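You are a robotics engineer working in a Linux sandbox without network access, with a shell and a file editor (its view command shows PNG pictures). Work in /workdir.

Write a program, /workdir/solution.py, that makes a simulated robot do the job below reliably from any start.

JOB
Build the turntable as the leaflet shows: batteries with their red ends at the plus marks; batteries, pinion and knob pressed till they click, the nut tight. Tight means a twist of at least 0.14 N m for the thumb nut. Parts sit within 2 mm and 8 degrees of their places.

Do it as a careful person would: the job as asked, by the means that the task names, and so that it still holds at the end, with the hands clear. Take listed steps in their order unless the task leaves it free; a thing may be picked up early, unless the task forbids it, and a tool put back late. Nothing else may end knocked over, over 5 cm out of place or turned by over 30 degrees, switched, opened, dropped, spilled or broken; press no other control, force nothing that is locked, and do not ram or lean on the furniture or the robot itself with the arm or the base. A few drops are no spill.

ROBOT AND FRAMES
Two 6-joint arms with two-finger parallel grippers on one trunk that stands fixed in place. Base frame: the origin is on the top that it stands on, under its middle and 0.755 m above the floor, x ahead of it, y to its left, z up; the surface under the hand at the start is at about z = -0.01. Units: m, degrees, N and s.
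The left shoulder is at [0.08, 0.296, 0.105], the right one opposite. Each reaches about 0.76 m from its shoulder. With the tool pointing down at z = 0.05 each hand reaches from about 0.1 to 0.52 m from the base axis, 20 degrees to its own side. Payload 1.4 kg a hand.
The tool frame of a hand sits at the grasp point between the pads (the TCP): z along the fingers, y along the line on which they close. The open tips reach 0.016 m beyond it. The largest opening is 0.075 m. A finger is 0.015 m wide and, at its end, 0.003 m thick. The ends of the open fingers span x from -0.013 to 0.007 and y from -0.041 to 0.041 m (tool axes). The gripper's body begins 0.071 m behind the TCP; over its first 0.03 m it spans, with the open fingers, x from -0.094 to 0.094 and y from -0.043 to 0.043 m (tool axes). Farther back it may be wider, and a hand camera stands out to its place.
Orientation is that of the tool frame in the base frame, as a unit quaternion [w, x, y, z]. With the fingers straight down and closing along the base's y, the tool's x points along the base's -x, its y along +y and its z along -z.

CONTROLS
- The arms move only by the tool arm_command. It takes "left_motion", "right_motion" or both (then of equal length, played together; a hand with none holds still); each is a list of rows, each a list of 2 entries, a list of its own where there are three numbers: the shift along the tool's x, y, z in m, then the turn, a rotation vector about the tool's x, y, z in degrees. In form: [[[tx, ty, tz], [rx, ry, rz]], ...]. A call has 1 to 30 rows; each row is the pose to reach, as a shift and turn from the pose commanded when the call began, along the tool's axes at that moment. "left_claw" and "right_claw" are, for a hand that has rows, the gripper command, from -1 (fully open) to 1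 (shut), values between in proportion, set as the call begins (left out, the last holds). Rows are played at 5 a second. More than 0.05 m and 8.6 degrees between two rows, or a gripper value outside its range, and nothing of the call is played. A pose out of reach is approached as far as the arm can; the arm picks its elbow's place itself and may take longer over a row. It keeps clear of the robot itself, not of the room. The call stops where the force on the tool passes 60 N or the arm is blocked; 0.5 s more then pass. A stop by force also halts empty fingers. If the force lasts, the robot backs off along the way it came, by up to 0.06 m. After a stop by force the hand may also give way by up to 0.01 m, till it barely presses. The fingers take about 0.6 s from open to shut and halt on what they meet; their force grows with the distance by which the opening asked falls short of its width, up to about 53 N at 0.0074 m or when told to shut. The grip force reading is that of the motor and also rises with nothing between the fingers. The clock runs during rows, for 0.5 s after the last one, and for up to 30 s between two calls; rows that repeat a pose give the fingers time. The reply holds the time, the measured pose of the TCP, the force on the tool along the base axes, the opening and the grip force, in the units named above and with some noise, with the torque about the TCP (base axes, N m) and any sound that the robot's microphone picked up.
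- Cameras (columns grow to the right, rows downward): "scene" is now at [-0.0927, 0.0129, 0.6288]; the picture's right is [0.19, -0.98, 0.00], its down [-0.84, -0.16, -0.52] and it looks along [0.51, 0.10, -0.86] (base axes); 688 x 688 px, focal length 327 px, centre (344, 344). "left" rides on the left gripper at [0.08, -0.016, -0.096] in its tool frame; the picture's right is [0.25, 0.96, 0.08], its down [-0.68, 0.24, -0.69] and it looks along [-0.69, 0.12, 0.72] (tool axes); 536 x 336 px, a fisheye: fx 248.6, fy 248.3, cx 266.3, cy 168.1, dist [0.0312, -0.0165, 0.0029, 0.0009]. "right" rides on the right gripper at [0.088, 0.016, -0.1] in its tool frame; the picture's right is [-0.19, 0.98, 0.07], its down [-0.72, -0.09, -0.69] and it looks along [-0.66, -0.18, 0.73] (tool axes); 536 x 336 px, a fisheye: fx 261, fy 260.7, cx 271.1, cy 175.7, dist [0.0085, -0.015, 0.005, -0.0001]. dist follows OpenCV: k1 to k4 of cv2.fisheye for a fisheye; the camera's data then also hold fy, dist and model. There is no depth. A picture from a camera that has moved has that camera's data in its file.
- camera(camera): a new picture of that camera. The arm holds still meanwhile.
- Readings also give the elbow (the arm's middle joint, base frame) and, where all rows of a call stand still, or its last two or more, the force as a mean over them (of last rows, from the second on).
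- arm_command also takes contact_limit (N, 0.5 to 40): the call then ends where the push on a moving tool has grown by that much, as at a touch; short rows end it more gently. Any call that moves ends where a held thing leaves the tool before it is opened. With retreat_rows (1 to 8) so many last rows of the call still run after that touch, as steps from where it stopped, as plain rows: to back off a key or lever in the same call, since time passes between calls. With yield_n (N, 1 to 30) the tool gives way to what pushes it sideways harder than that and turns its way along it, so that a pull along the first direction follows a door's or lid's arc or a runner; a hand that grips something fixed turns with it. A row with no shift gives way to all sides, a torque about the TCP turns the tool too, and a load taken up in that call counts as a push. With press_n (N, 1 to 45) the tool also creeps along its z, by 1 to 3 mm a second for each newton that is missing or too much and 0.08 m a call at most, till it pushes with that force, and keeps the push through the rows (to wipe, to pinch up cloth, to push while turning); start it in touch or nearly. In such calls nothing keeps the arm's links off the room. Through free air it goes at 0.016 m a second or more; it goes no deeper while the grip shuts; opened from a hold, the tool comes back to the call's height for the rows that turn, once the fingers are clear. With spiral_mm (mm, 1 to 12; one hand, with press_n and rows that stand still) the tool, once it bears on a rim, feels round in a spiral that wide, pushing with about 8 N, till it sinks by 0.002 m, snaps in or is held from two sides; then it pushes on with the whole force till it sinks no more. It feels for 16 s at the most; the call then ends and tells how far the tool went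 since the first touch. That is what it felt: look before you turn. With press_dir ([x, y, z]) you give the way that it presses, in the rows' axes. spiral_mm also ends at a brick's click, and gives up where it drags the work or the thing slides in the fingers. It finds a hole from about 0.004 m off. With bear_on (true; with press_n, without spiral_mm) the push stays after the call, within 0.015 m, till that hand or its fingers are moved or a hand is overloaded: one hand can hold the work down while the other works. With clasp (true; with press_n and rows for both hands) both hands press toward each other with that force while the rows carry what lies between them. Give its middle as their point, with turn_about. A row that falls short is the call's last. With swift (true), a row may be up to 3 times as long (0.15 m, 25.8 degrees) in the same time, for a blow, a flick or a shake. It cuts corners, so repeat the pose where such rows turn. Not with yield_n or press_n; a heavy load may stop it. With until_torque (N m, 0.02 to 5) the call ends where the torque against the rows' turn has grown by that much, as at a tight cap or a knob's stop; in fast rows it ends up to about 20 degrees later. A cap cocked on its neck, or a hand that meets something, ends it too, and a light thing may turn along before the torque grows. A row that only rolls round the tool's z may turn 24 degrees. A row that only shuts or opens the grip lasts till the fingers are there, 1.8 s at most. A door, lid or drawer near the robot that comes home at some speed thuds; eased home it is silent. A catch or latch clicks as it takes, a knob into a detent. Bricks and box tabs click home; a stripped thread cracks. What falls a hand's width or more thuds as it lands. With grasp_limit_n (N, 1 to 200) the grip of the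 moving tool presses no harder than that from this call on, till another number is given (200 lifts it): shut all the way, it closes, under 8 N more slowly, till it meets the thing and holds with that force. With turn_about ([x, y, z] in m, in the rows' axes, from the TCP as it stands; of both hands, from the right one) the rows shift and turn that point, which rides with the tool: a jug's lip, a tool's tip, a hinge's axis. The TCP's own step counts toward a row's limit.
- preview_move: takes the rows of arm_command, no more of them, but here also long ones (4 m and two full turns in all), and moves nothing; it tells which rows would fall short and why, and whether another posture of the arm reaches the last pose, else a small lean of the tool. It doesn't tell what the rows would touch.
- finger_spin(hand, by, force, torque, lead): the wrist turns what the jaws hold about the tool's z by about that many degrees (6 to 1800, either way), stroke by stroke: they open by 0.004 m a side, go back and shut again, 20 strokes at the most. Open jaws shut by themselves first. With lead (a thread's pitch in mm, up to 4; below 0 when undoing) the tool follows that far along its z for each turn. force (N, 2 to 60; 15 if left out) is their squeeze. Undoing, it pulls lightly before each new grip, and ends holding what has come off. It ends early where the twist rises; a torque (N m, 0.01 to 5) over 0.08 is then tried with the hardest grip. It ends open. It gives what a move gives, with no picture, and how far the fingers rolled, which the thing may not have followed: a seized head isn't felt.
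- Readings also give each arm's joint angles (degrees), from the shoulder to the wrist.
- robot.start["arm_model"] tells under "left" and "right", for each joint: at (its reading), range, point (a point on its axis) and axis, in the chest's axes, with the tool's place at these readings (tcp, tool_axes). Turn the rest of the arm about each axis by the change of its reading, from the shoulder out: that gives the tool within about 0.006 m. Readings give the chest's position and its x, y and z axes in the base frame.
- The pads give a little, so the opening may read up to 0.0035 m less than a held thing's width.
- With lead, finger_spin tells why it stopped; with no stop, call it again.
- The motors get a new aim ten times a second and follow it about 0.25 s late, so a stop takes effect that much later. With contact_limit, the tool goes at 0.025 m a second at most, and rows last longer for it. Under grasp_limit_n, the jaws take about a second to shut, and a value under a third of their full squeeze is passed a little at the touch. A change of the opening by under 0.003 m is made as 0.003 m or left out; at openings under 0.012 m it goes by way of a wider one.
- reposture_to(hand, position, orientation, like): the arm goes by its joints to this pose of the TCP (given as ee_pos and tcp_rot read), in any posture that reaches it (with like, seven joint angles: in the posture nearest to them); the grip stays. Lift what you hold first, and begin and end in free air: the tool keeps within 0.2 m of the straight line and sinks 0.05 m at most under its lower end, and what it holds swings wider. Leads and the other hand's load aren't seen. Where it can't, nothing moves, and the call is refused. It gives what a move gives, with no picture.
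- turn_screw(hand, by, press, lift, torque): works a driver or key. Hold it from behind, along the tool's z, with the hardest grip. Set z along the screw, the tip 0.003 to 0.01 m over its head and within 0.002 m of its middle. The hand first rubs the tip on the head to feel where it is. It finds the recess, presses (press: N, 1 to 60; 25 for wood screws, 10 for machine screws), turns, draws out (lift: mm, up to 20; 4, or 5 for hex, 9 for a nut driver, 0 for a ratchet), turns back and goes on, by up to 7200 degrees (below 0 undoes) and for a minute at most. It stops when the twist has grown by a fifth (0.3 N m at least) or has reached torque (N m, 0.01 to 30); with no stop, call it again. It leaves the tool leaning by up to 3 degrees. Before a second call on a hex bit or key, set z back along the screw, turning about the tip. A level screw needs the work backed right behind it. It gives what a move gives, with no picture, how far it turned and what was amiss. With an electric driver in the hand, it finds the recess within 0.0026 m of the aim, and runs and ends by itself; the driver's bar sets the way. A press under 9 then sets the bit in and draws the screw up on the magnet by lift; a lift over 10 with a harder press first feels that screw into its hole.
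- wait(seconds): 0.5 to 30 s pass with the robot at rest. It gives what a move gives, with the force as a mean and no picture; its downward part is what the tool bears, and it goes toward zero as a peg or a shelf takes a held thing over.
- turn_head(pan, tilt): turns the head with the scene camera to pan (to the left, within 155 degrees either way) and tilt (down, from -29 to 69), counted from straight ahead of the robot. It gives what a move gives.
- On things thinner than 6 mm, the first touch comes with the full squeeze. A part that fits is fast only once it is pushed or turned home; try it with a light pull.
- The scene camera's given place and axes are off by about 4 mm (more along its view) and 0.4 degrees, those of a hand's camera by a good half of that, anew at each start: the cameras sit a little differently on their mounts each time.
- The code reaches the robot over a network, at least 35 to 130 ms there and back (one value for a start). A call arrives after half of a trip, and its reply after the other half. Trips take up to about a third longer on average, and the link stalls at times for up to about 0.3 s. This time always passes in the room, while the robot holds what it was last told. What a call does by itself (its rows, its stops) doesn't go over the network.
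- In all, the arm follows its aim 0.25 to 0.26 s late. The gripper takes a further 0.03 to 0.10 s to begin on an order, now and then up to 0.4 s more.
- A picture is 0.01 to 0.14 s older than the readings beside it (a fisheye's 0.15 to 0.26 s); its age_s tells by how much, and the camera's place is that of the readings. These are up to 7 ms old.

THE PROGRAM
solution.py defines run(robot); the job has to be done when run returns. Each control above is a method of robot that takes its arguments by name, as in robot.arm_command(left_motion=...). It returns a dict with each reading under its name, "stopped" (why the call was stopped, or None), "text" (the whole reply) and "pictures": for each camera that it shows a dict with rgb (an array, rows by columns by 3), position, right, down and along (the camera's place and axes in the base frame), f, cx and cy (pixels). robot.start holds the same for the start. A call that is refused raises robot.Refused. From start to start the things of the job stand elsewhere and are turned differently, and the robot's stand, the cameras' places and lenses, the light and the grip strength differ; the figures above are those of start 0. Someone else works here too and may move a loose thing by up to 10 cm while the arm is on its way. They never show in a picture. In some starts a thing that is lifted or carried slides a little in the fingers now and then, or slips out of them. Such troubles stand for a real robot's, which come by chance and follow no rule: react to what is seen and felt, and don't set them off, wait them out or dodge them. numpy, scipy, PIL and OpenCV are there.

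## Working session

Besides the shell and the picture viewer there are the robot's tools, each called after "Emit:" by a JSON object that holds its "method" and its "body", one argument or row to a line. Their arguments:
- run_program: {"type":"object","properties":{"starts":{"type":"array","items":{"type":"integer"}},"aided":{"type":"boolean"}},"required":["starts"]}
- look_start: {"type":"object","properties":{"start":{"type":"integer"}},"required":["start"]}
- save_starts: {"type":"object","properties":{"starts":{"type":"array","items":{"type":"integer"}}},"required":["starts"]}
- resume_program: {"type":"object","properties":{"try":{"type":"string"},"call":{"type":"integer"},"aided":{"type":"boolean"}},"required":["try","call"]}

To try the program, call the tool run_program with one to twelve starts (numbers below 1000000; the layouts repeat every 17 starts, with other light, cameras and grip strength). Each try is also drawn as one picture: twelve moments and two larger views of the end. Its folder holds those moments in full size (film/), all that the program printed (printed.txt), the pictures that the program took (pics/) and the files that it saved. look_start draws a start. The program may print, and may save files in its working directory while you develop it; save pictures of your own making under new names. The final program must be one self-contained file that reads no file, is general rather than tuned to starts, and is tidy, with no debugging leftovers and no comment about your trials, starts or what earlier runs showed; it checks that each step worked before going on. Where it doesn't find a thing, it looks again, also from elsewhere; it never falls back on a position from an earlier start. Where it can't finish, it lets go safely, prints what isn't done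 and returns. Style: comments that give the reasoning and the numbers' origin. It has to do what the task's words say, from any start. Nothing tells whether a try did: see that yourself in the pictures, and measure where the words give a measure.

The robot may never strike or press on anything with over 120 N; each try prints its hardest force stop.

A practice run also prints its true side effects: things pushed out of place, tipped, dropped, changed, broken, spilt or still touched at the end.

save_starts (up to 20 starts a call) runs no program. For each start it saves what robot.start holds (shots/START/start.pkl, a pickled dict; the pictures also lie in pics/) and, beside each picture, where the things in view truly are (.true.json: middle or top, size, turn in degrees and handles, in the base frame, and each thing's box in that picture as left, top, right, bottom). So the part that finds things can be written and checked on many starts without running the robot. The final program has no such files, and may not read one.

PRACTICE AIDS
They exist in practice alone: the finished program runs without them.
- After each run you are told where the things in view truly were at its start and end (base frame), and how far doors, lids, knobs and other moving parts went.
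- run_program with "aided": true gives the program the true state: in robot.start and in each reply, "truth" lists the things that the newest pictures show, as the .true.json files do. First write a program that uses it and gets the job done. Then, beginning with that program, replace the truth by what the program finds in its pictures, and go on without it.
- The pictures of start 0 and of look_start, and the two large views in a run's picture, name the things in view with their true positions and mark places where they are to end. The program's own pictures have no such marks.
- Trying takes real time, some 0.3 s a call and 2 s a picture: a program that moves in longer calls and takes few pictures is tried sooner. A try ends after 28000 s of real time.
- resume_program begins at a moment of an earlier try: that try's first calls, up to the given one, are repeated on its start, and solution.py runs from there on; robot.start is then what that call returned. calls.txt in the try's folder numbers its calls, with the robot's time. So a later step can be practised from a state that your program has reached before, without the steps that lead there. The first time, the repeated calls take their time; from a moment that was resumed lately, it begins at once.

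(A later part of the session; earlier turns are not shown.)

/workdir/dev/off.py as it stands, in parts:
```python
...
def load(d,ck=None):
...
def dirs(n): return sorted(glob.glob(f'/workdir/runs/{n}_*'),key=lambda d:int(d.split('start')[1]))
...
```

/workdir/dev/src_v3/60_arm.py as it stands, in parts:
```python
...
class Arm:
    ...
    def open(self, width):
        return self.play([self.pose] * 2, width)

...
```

```bash
cd /workdir; for r in 026 027 028; do echo == $r; grep -v camera runs/${r}_start15/log.txt | cut -c1-230 | wc -l; done; grep -v camera runs/027_start15/log.txt | cut -c1-250 | tail -42; echo; grep -v camera runs/028_start15/log.txt | cut -c1-250 | tail -30
```

```text
== 026
164
== 027
20
== 028
107
  #656 t779.9 l 2 [-0.  0. -1.]  -> [282.5 218.9 105.3] F [1.8, -1.3, 2.7] w 26.6 52.8  
  #657 t782.9 l 12 [-2.2 -0.5 -0.2]  -> [282.7 217.5 105.4] F [0.8, -0.2, 3.4] w 26.6 52.2  
  #658 t843.5 l finger_spin  {'hand': 'left', 'by': 360, 'lead': 1.5, 'torque': 0.2} -> [281.6 217.2 101.4] F [-0.2, -0.3, -0.1] w 74.8 0.2  fingers rolled: 181.0 | strokes: 3
TRUTH thumb nut [0.281, 0.22, 0.091] 103.0 0 [0.083, 0.098] in housing [ 0.  0. 88.] ([0.281, 0.22, 0.046], -87.0)
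PECK ['t: 843.5', 'left_ee_pos: [0.2816, 0.2172, 0.1014]', 'left_wrist_force: [-0.2, -0.3, -0.1]', 'left_moment: [0.0, -0.01, 0.04]', 'left_gripper_width: 0.0748', 'left_gripper_force: 0.2', 'fingers rolled: 181.0', 'strokes: 3'] ['stopped', 'text', 
  #660 t910.3 l finger_spin  {'hand': 'left', 'by': 360, 'lead': 1.5, 'torque': 0.2} -> [281.4 217.9  97.2] F [1.6, 0.0, 0.3] w 75.0 0.0  fingers rolled: 315.0 | strokes: 3
TRUTH thumb nut [0.281, 0.22, 0.09] 148.0 0 [0.083, 0.098] in housing [ 0.  0. 87.] ([0.281, 0.22, 0.046], -87.0)
PECK ['t: 910.3', 'left_ee_pos: [0.2814, 0.2179, 0.0972]', 'left_wrist_force: [1.6, 0.0, 0.3]', 'left_moment: [-0.02, 0.03, -0.04]', 'left_gripper_width: 0.075', 'left_gripper_force: 0.0', 'fingers rolled: 315.0', 'strokes: 3'] ['stopped', 'text', 't
  #662 t975.2 l finger_spin  {'hand': 'left', 'by': 360, 'lead': 1.5, 'torque': 0.2} -> [283.9 219.   97.1] F [-0.6, -0.6, 0.1] w 75.0 0.0  fingers rolled: 181.0 | strokes: 3
TRUTH thumb nut [0.281, 0.22, 0.09] -33.0 0 [0.082, 0.097] in housing [ 0.  0. 87.] ([0.281, 0.22, 0.046], -87.0)
PECK ['t: 975.2', 'left_ee_pos: [0.2839, 0.219, 0.0971]', 'left_wrist_force: [-0.6, -0.6, 0.1]', 'left_moment: [-0.01, -0.01, 0.01]', 'left_gripper_width: 0.075', 'left_gripper_force: 0.0', 'fingers rolled: 181.0', 'strokes: 3'] ['stopped', 'text', '
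  #664 t1041.1 l finger_spin  {'hand': 'left', 'by': 360, 'lead': 1.5, 'torque': 0.2} -> [283.1 219.2  92.8] F [0.8, 0.9, 0.7] w 75.0 0.0  fingers rolled: 171.0 | strokes: 3
TRUTH thumb nut [0.281, 0.221, 0.089] 163.0 0 [0.082, 0.097] in housing [ 0.  0. 86.] ([0.281, 0.221, 0.046], -87.0)
PECK ['t: 1041.1', 'left_ee_pos: [0.2831, 0.2192, 0.0928]', 'left_wrist_force: [0.8, 0.9, 0.7]', 'left_moment: [-0.03, -0.02, 0.01]', 'left_gripper_width: 0.075', 'left_gripper_force: 0.0', 'fingers rolled: 171.0', 'strokes: 3'] ['stopped', 'text', '
  #666 t1046.6 l finger_spin  {'hand': 'left', 'by': 360, 'lead': 1.5, 'torque': 0.2} -> [283.  219.2  93.3] F [0.0, -0.8, 2.2] w 28.8 14.1 the jaws are shut, and hold nothing fingers rolled: 0.0 | strokes: 0 | stopped: the jaws are shut, and hold no
TRUTH thumb nut [0.281, 0.221, 0.089] 162.0 0 [0.082, 0.097] in housing [ 0.  0. 86.] ([0.281, 0.221, 0.046], -87.0)
PECK ['t: 1046.6', 'left_ee_pos: [0.283, 0.2192, 0.0933]', 'left_wrist_force: [0.0, -0.8, 2.2]', 'left_moment: [0.13, 0.16, 0.04]', 'left_gripper_width: 0.0288', 'left_gripper_force: 14.1', 'fingers rolled: 0.0', 'strokes: 0', 'stopped: the jaws are 
  #668 t1048.8 l finger_spin  {'hand': 'left', 'by': 360, 'lead': 1.5, 'torque': 0.2} -> [282.7 218.9  93.4] F [-1.2, 0.5, 1.3] w 28.6 15.9 the jaws are shut, and hold nothing fingers rolled: 0.0 | strokes: 0 | stopped: the jaws are shut, and hold no
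TRUTH thumb nut [0.281, 0.221, 0.089] 160.0 0 [0.082, 0.097] in housing [ 0.  0. 86.] ([0.281, 0.221, 0.046], -87.0)
PECK ['t: 1048.8', 'left_ee_pos: [0.2827, 0.2189, 0.0934]', 'left_wrist_force: [-1.2, 0.5, 1.3]', 'left_moment: [0.11, 0.1, 0.01]', 'left_gripper_width: 0.0286', 'left_gripper_force: 15.9', 'fingers rolled: 0.0', 'strokes: 0', 'stopped: the jaws are 

CHECKPOINT gripped 722
  #723 t955.6 l 30 [ 0.1 -2.   0.7] {'until_torque': 0.12} -> [281.2 219.1 100.2] F [-0.4, 0.0, 0.0] w 27.2 11.0 stopped in row 19 (left hand): the torque grew by the amount asked; the commanded pose is now the measured one stopped in row 19 (left ha
PECK stop stopped in row 19 (left hand): the torque grew by the amount asked; the commanded pose is now the measured one
TRUTH thumb nut [0.281, 0.22, 0.086] 13.0 0 [0.078, 0.093] in housing [ 0.  0. 83.] ([0.281, 0.22, 0.046], -87.0)
PECK 8 [-0.4  0.   0. ] [-0.02, -0.02, -0.05] 27.2 146.35151139807846 [279.73 218.98  99.33]
  #725 t956.9 l 3 [ 0. -0. -0.] {'grasp_limit_n': 200, 'claw': 1.0} -> [281.1 219.  100.1] F [-0.1, 0.7, -0.1] w 26.6 51.4  
  #726 t958.3 l 3 [-0.  0.  0.]  -> [281.2 219.  100.1] F [-0.8, -0.3, 0.0] w 26.6 52.7  
TRUTH thumb nut [0.281, 0.22, 0.086] 13.0 0 [0.078, 0.093] in housing [ 0.  0. 83.] ([0.281, 0.22, 0.046], -87.0)
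PECK tight [-0.8 -0.3  0. ] [-0.16, 0.07, 0.05] 26.599999999999998 146.2899994709327 [279.67 218.89  99.31]
  #728 t959.7 l 3 [-0.  0.  0.]  -> [281.  218.8 100.2] F [-0.5, -0.1, -0.2] w 26.6 52.1  
TRUTH thumb nut [0.281, 0.22, 0.086] 13.0 0 [0.078, 0.093] in housing [ 0.  0. 83.] ([0.281, 0.22, 0.046], -87.0)
PECK tight [-0.5 -0.1 -0.2] [-0.12, 0.07, 0.17] 26.599999999999998 146.1092063050387 [279.53 218.51  99.49]
  #730 t961.0 l 3 [-0.  0.  0.]  -> [281.  218.7 100.2] F [-1.1, 0.7, 0.1] w 26.6 52.7  
TRUTH thumb nut [0.281, 0.22, 0.086] 13.0 0 [0.078, 0.093] in housing [ 0.  0. 83.] ([0.281, 0.22, 0.046], -87.0)
PECK tight [-1.1  0.7  0.1] [-0.11, 0.09, 0.22] 26.599999999999998 146.04563106151406 [279.48 218.52  99.48]
  #732 t962.3 l 3 [-0.  0.  0.]  -> [281.  218.7 100.2] F [-0.1, -0.5, 1.1] w 26.6 52.4  
TRUTH thumb nut [0.281, 0.22, 0.086] 13.0 0 [0.078, 0.093] in housing [ 0.  0. 83.] ([0.281, 0.22, 0.046], -87.0)
PECK tight [-0.1 -0.5  1.1] [-0.05, 0.06, 0.25] 26.599999999999998 145.9755832214024 [279.54 218.41  99.48]
  #734 t963.6 l 3 [-0.  0.  0.]  -> [281.  218.8 100.2] F [0.9, -0.3, 0.1] w 26.6 52.1  
TRUTH thumb nut [0.281, 0.22, 0.086] 13.0 0 [0.078, 0.093] in housing [ 0.  0. 83.] ([0.281, 0.22, 0.046], -87.0)
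PECK tight [ 0.9 -0.3  0.1] [-0.09, 0.07, 0.34] 26.599999999999998 145.9229798386503 [279.5  218.69  99.5 ]
  #736 t964.9 l 3 [-0.  0.  0.]  -> [281.  218.8 100.2] F [0.2, -0.1, -1.2] w 26.6 52.3  
TRUTH thumb nut [0.281, 0.22, 0.086] 13.0 0 [0.078, 0.093] in housing [ 0.  0. 83.] ([0.281, 0.22, 0.046], -87.0)
PECK tight [ 0.2 -0.1 -1.2] [-0.11, -0.08, 0.49] 26.599999999999998 145.79523488133904 [279.57 218.44  99.38]
  #738 t966.2 l 3 [-0.  0.  0.]  -> [281.  218.8 100.2] F [0.2, 0.2, -0.4] w 26.6 52.3  
TRUTH thumb nut [0.281, 0.22, 0.086] 13.0 0 [0.078, 0.093] in housing [ 0.  0. 83.] ([0.281, 0.22, 0.046], -87.0)
PECK tight [ 0.2  0.2 -0.4] [-0.03, -0.19, 0.53] 26.599999999999998 145.69625185433583 [279.5  218.4   99.38]
  #740 t967.5 l 3 [-0.  0.  0.]  -> [281.  218.6 100.2] F [0.1, 0.1, 0.4] w 26.6 52.3  
TRUTH thumb nut [0.281, 0.22, 0.086] 13.0 0 [0.078, 0.093] in housing [ 0.  0. 83.] ([0.281, 0.22, 0.046], -87.0)
PECK tight [0.1 0.1 0.4] [-0.02, -0.17, 0.5] 26.599999999999998 145.54595005391667 [279.51 218.3   99.38]
```

```bash
cd /workdir; ls runs/028_start15 runs/030_start15 | head -60; grep -v camera runs/031_start12/log.txt | cut -c1-330 | tail -8; cat solution.py
```

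```text
runs/028_start15:
calls.txt
ck722.pkl
film
film.png
log.txt
pics
printed.txt
shots.pk
solution.py

runs/030_start15:
calls.txt
ck130.pkl
ck77.pkl
ck999.pkl
film
film.png
log.txt
pics
printed.txt
shots.pk
solution.py
import sys;sys.path.insert(0,'/workdir/dev')
from lib import *
def run(robot):
    room=Room();R=Arm(robot,'right',room);out=[]
    R.follow(R.links.sweep(R.pose,R.lookout(10))+[R.lookout(10)]);R.slide(R.lookout(10))
    for sw,yaw,pitch,roll in itertools.product((0,-40),(0,45,90,-90),(-45,-30,-15,0,20),(0,25,-25)):
        P=[shift(*R.links.base[:2],.012)@turn(z=sw)@shift(r)@turn(y=-pitch)@turn(x=roll)@turn(z=yaw)@DOWN for r in np.linspace(.22,.046,30)+.1*(pitch>0)]
        m=[difference(R.reading,p) for p in P]
        try: t=robot.preview_move(right_motion=[[(v[:3]*MM).tolist(),v[3:].tolist()] for v in m])['text']
        except Exception as e: t='ERR '+str(e)
        out.append(((sw,yaw,pitch,roll),P,t))
    pickle.dump(out,open('prev.pkl','wb'))grep: runs/031_start12/log.txt: No such file or directory
```

```bash
cd /workdir; grep -h "reach\|blocked\|limit" runs/0*/log.txt | grep -v grasp_limit | cut -c1-420 | sed 's/.*F \[[^]]*\]//' | sort | uniq -c | sort -rn | head -12; grep -h "heard" runs/0*/log.txt | sed 's/.*F \[/F [/' | cut -c1-200 | head; python - <<'E'
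import sys;sys.path.insert(0,'/workdir/dev')
from off import *
S={}
for d in dirs('030'):
    st,A,sh,T=load(d)
    for t in T:
        if t.get('tilt',0)<1: S.setdefault(t['name'],set()).add(tuple(t['size']))
for k,v in S.items(): print(k,v)
o=pickle.load(open('runs/031_start12/prev.pkl','rb'));print(o[0][2][:500]);print([x[2] for x in o if 'short' not in x[2]][:2])
E
```

```text
      2 every row is in reach
      1 {'stopped': None, 'text': "left hand would fall short: row 2, 3 (row 2: the arm would meet the robot's body; short by 0.053 m and 0.0 degrees; no clear posture reaches the last pose from here)", 'left hand would fall short': "row 2, 3 (row 2: the arm would meet the robot's body; short by 0.053 m and 0.0 degrees; no clear posture reaches the last pose from here)", 'truth': [{'name': 'motor', 'centre': [0.158, -0.159, 
      1 {'stopped': None, 'text': "left hand would fall short: row 2, 3 (row 2: the arm would meet the robot's body; short by 0.051 m and 0.0 degrees; no clear posture reaches the last pose from here)", 'left hand would fall short': "row 2, 3 (row 2: the arm would meet the robot's body; short by 0.051 m and 0.0 degrees; no clear posture reaches the last pose from here)", 'truth': [{'name': 'motor', 'centre': [0.344, -0.035, 
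      1 go right [ 0.4067 -0.3899  0.07  ] [-10.331   -0.5645  -3.6   ] [ 0.3  2.5 -5.5] stopped in row 9 (right hand): the arm was blocked; the commanded pose is now the measured one 213.0 [0.6, 0.2, -0.6] [-10.1, 27.1, 0.0, 84.7, 70.9, 90.0, -43.6]
      1 go right [ 0.4062 -0.3923  0.12  ] [ -6.8   4.7 -46.5] [0.3 1.9 0.7] stopped in row 3 (right hand): the arm was blocked; the commanded pose is now the measured one 215.8 [3.5, -0.5, 0.7] [-9.3, 26.5, 0.0, 83.7, 71.9, 89.9, -46.5]
      1  w 75.0 0.0 stopped in row 9 (right hand): the arm was blocked (forearm on something outside); the commanded pose is now the measured one the right forearm leant on something, up to 61 N | hardest press of base, trunk or arm so far: 61 N | stops so far: 1 | stopped in row 9 (right hand): the arm was blocked (forearm on something outsi
      1  w 74.9 0.1  right hand out of reach, approached as far as the arm can: row 9 (row 9: the arm would meet the other arm; short by 0.008 m and 3.0 degrees)
      1  w 46.2 0.1 stopped in row 4 (right hand): the arm was blocked; the commanded pose is now the measured one the right forearm leant on something, up to 54 N | hardest press of base, trunk or arm so far: 61 N | stops so far: 10 | stopped in row 4 (right hand): the arm was blocked; the commanded pose is now the measured one
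      1  w 46.2 0.1 stopped in row 4 (right hand): the arm was blocked; the commanded pose is now the measured one the right forearm leant on something, up to 32 N | hardest press of base, trunk or arm so far: 61 N | stops so far: 12 | stopped in row 4 (right hand): the arm was blocked; the commanded pose is now the measured one
      1  w 46.2 0.1 stopped in row 3 (right hand): the arm was blocked (forearm on something outside); the commanded pose is now the measured one the right forearm leant on something, up to 16 N | hardest press of base, trunk or arm so far: 61 N | stops so far: 7 | stopped in row 3 (right hand): the arm was blocked (forearm on something outsid
      1  w 46.2 0.0 stopped in row 5 (right hand): the arm was blocked; the commanded pose is now the measured one the right forearm leant on something, up to 48 N | hardest press of base, trunk or arm so far: 61 N | stops so far: 9 | stopped in row 5 (right hand): the arm was blocked; the commanded pose is now the measured one
      1  w 46.2 0.0 stopped in row 4 (right hand): the arm was blocked; the commanded pose is now the measured one the right forearm leant on something, up to 17 N | hardest press of base, trunk or arm so far: 61 N | stops so far: 8 | stopped in row 4 (right hand): the arm was blocked; the commanded pose is now the measured one
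F [-0.9, 0.2, 3.8] w 13.2 54.0  heard: snap
F [-1.2, -0.9, 3.7] w 13.2 53.6  heard: snap
F [0.6, 0.2, 2.1] w 11.8 54.0  heard: snap
F [3.1, -1.7, 0.2] w 18.8 53.5  heard: snapTraceback (most recent call last):
  File "<stdin>", line 5, in <module>
  File "/workdir/dev/off.py", line 8, in load
    f=sorted(glob.glob(d+'/ck*.pkl'),key=lambda f:int(f.split('ck')[-1][:-4]))[-1] if ck is None else f'{d}/ck{ck}.pkl'
      ~~~~~~~~~~~~~~~~~~~~~~~~~~~~~~~~~~~~~~~~~~~~~~~~~~~~~~~~~~~~~~~~~~~~~~~~^^^^
IndexError: list index out of range
```

```bash
cd /workdir; python - <<'E'
import sys;sys.path.insert(0,'/workdir/dev')
from off import *
S={}
for d in dirs('030'):
    try: st,A,sh,T=load(d)
    except Exception: continue
    for t in T:
        if t.get('tilt',0)<1: S.setdefault(t['name'],set()).add(tuple(t['size']))
for k,v in S.items(): print(k,v)
print(T[0])
o=pickle.load(open('runs/031_start12/prev.pkl','rb'));print(o[0][2][:500]);print([x[2] for x in o if 'short' not in x[2]][:2])
E
df -h /workdir /tmp | tail -2; du -sh runs; nproc
```

```text
/dev/vda        252G  3.1G   79G   4% /
/dev/vda        252G  3.1G   79G   4% /
1.6G	runs
2Traceback (most recent call last):
  File "<stdin>", line 8, in <module>
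KeyError: 'size'
```

```bash
cd /workdir; python - <<'E'
import sys;sys.path.insert(0,'/workdir/dev')
from off import *
S={}
for d in dirs('030'):
    try: st,A,sh,T=load(d)
    except Exception: continue
    for t in T:
        if t.get('tilt',0)<1: S.setdefault(t['name'],set()).add(str([v for k,v in t.items() if 'size' in k or 'ext' in k or 'dim' in k]))
for k,v in S.items(): print(k,v)
print(T[0])
o=pickle.load(open('runs/031_start12/prev.pkl','rb'));print(o[0][2][:500]);print([x[2] for x in o if 'short' not in x[2]][:2])
E
```

```text
motor {'[[0.024, 0.024, 0.032]]'}
blue gear {'[[0.039, 0.039, 0.014]]'}
yellow gear {'[[0.041, 0.041, 0.014]]'}
red gear {'[[0.055, 0.055, 0.018]]'}
ball post {'[[0.016, 0.016, 0.046]]'}
platter {'[[0.196, 0.196, 0.022]]'}
pinion {'[[0.013, 0.013, 0.012]]'}
battery {'[[0.05, 0.014, 0.014]]'}
thumb nut {'[[0.028, 0.028, 0.015]]'}
speed knob {'[[0.02, 0.02, 0.016]]'}
turntable leaflet {'[[0.42, 0.193, 0.265]]'}
turntable housing {'[[0.21, 0.2, 0.086]]'}
carton leaflet {'[[0.42, 0.193, 0.265]]'}
blue backdrop board {'[[1.15, 0.35, 0.019]]'}
pair of orange shorts {'[]'}
{'name': 'motor', 'centre': [0.344, -0.035, 0.01], 'size': [0.024, 0.024, 0.032], 'yaw': -77.0, 'tilt': 0, 'foot_top_z': [-0.006, 0.026]}
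right hand would fall short: row 26, 27, 28, 29, 30 (row 26: the arm would meet the robot's body; short by 0.009 m and 0.0 degrees; no clear posture reaches the last pose from here; it does with the tool turned by [-15.0, 21.0, 15.0] degrees about the base axes)
['every row is in reach', 'every row is in reach']
```

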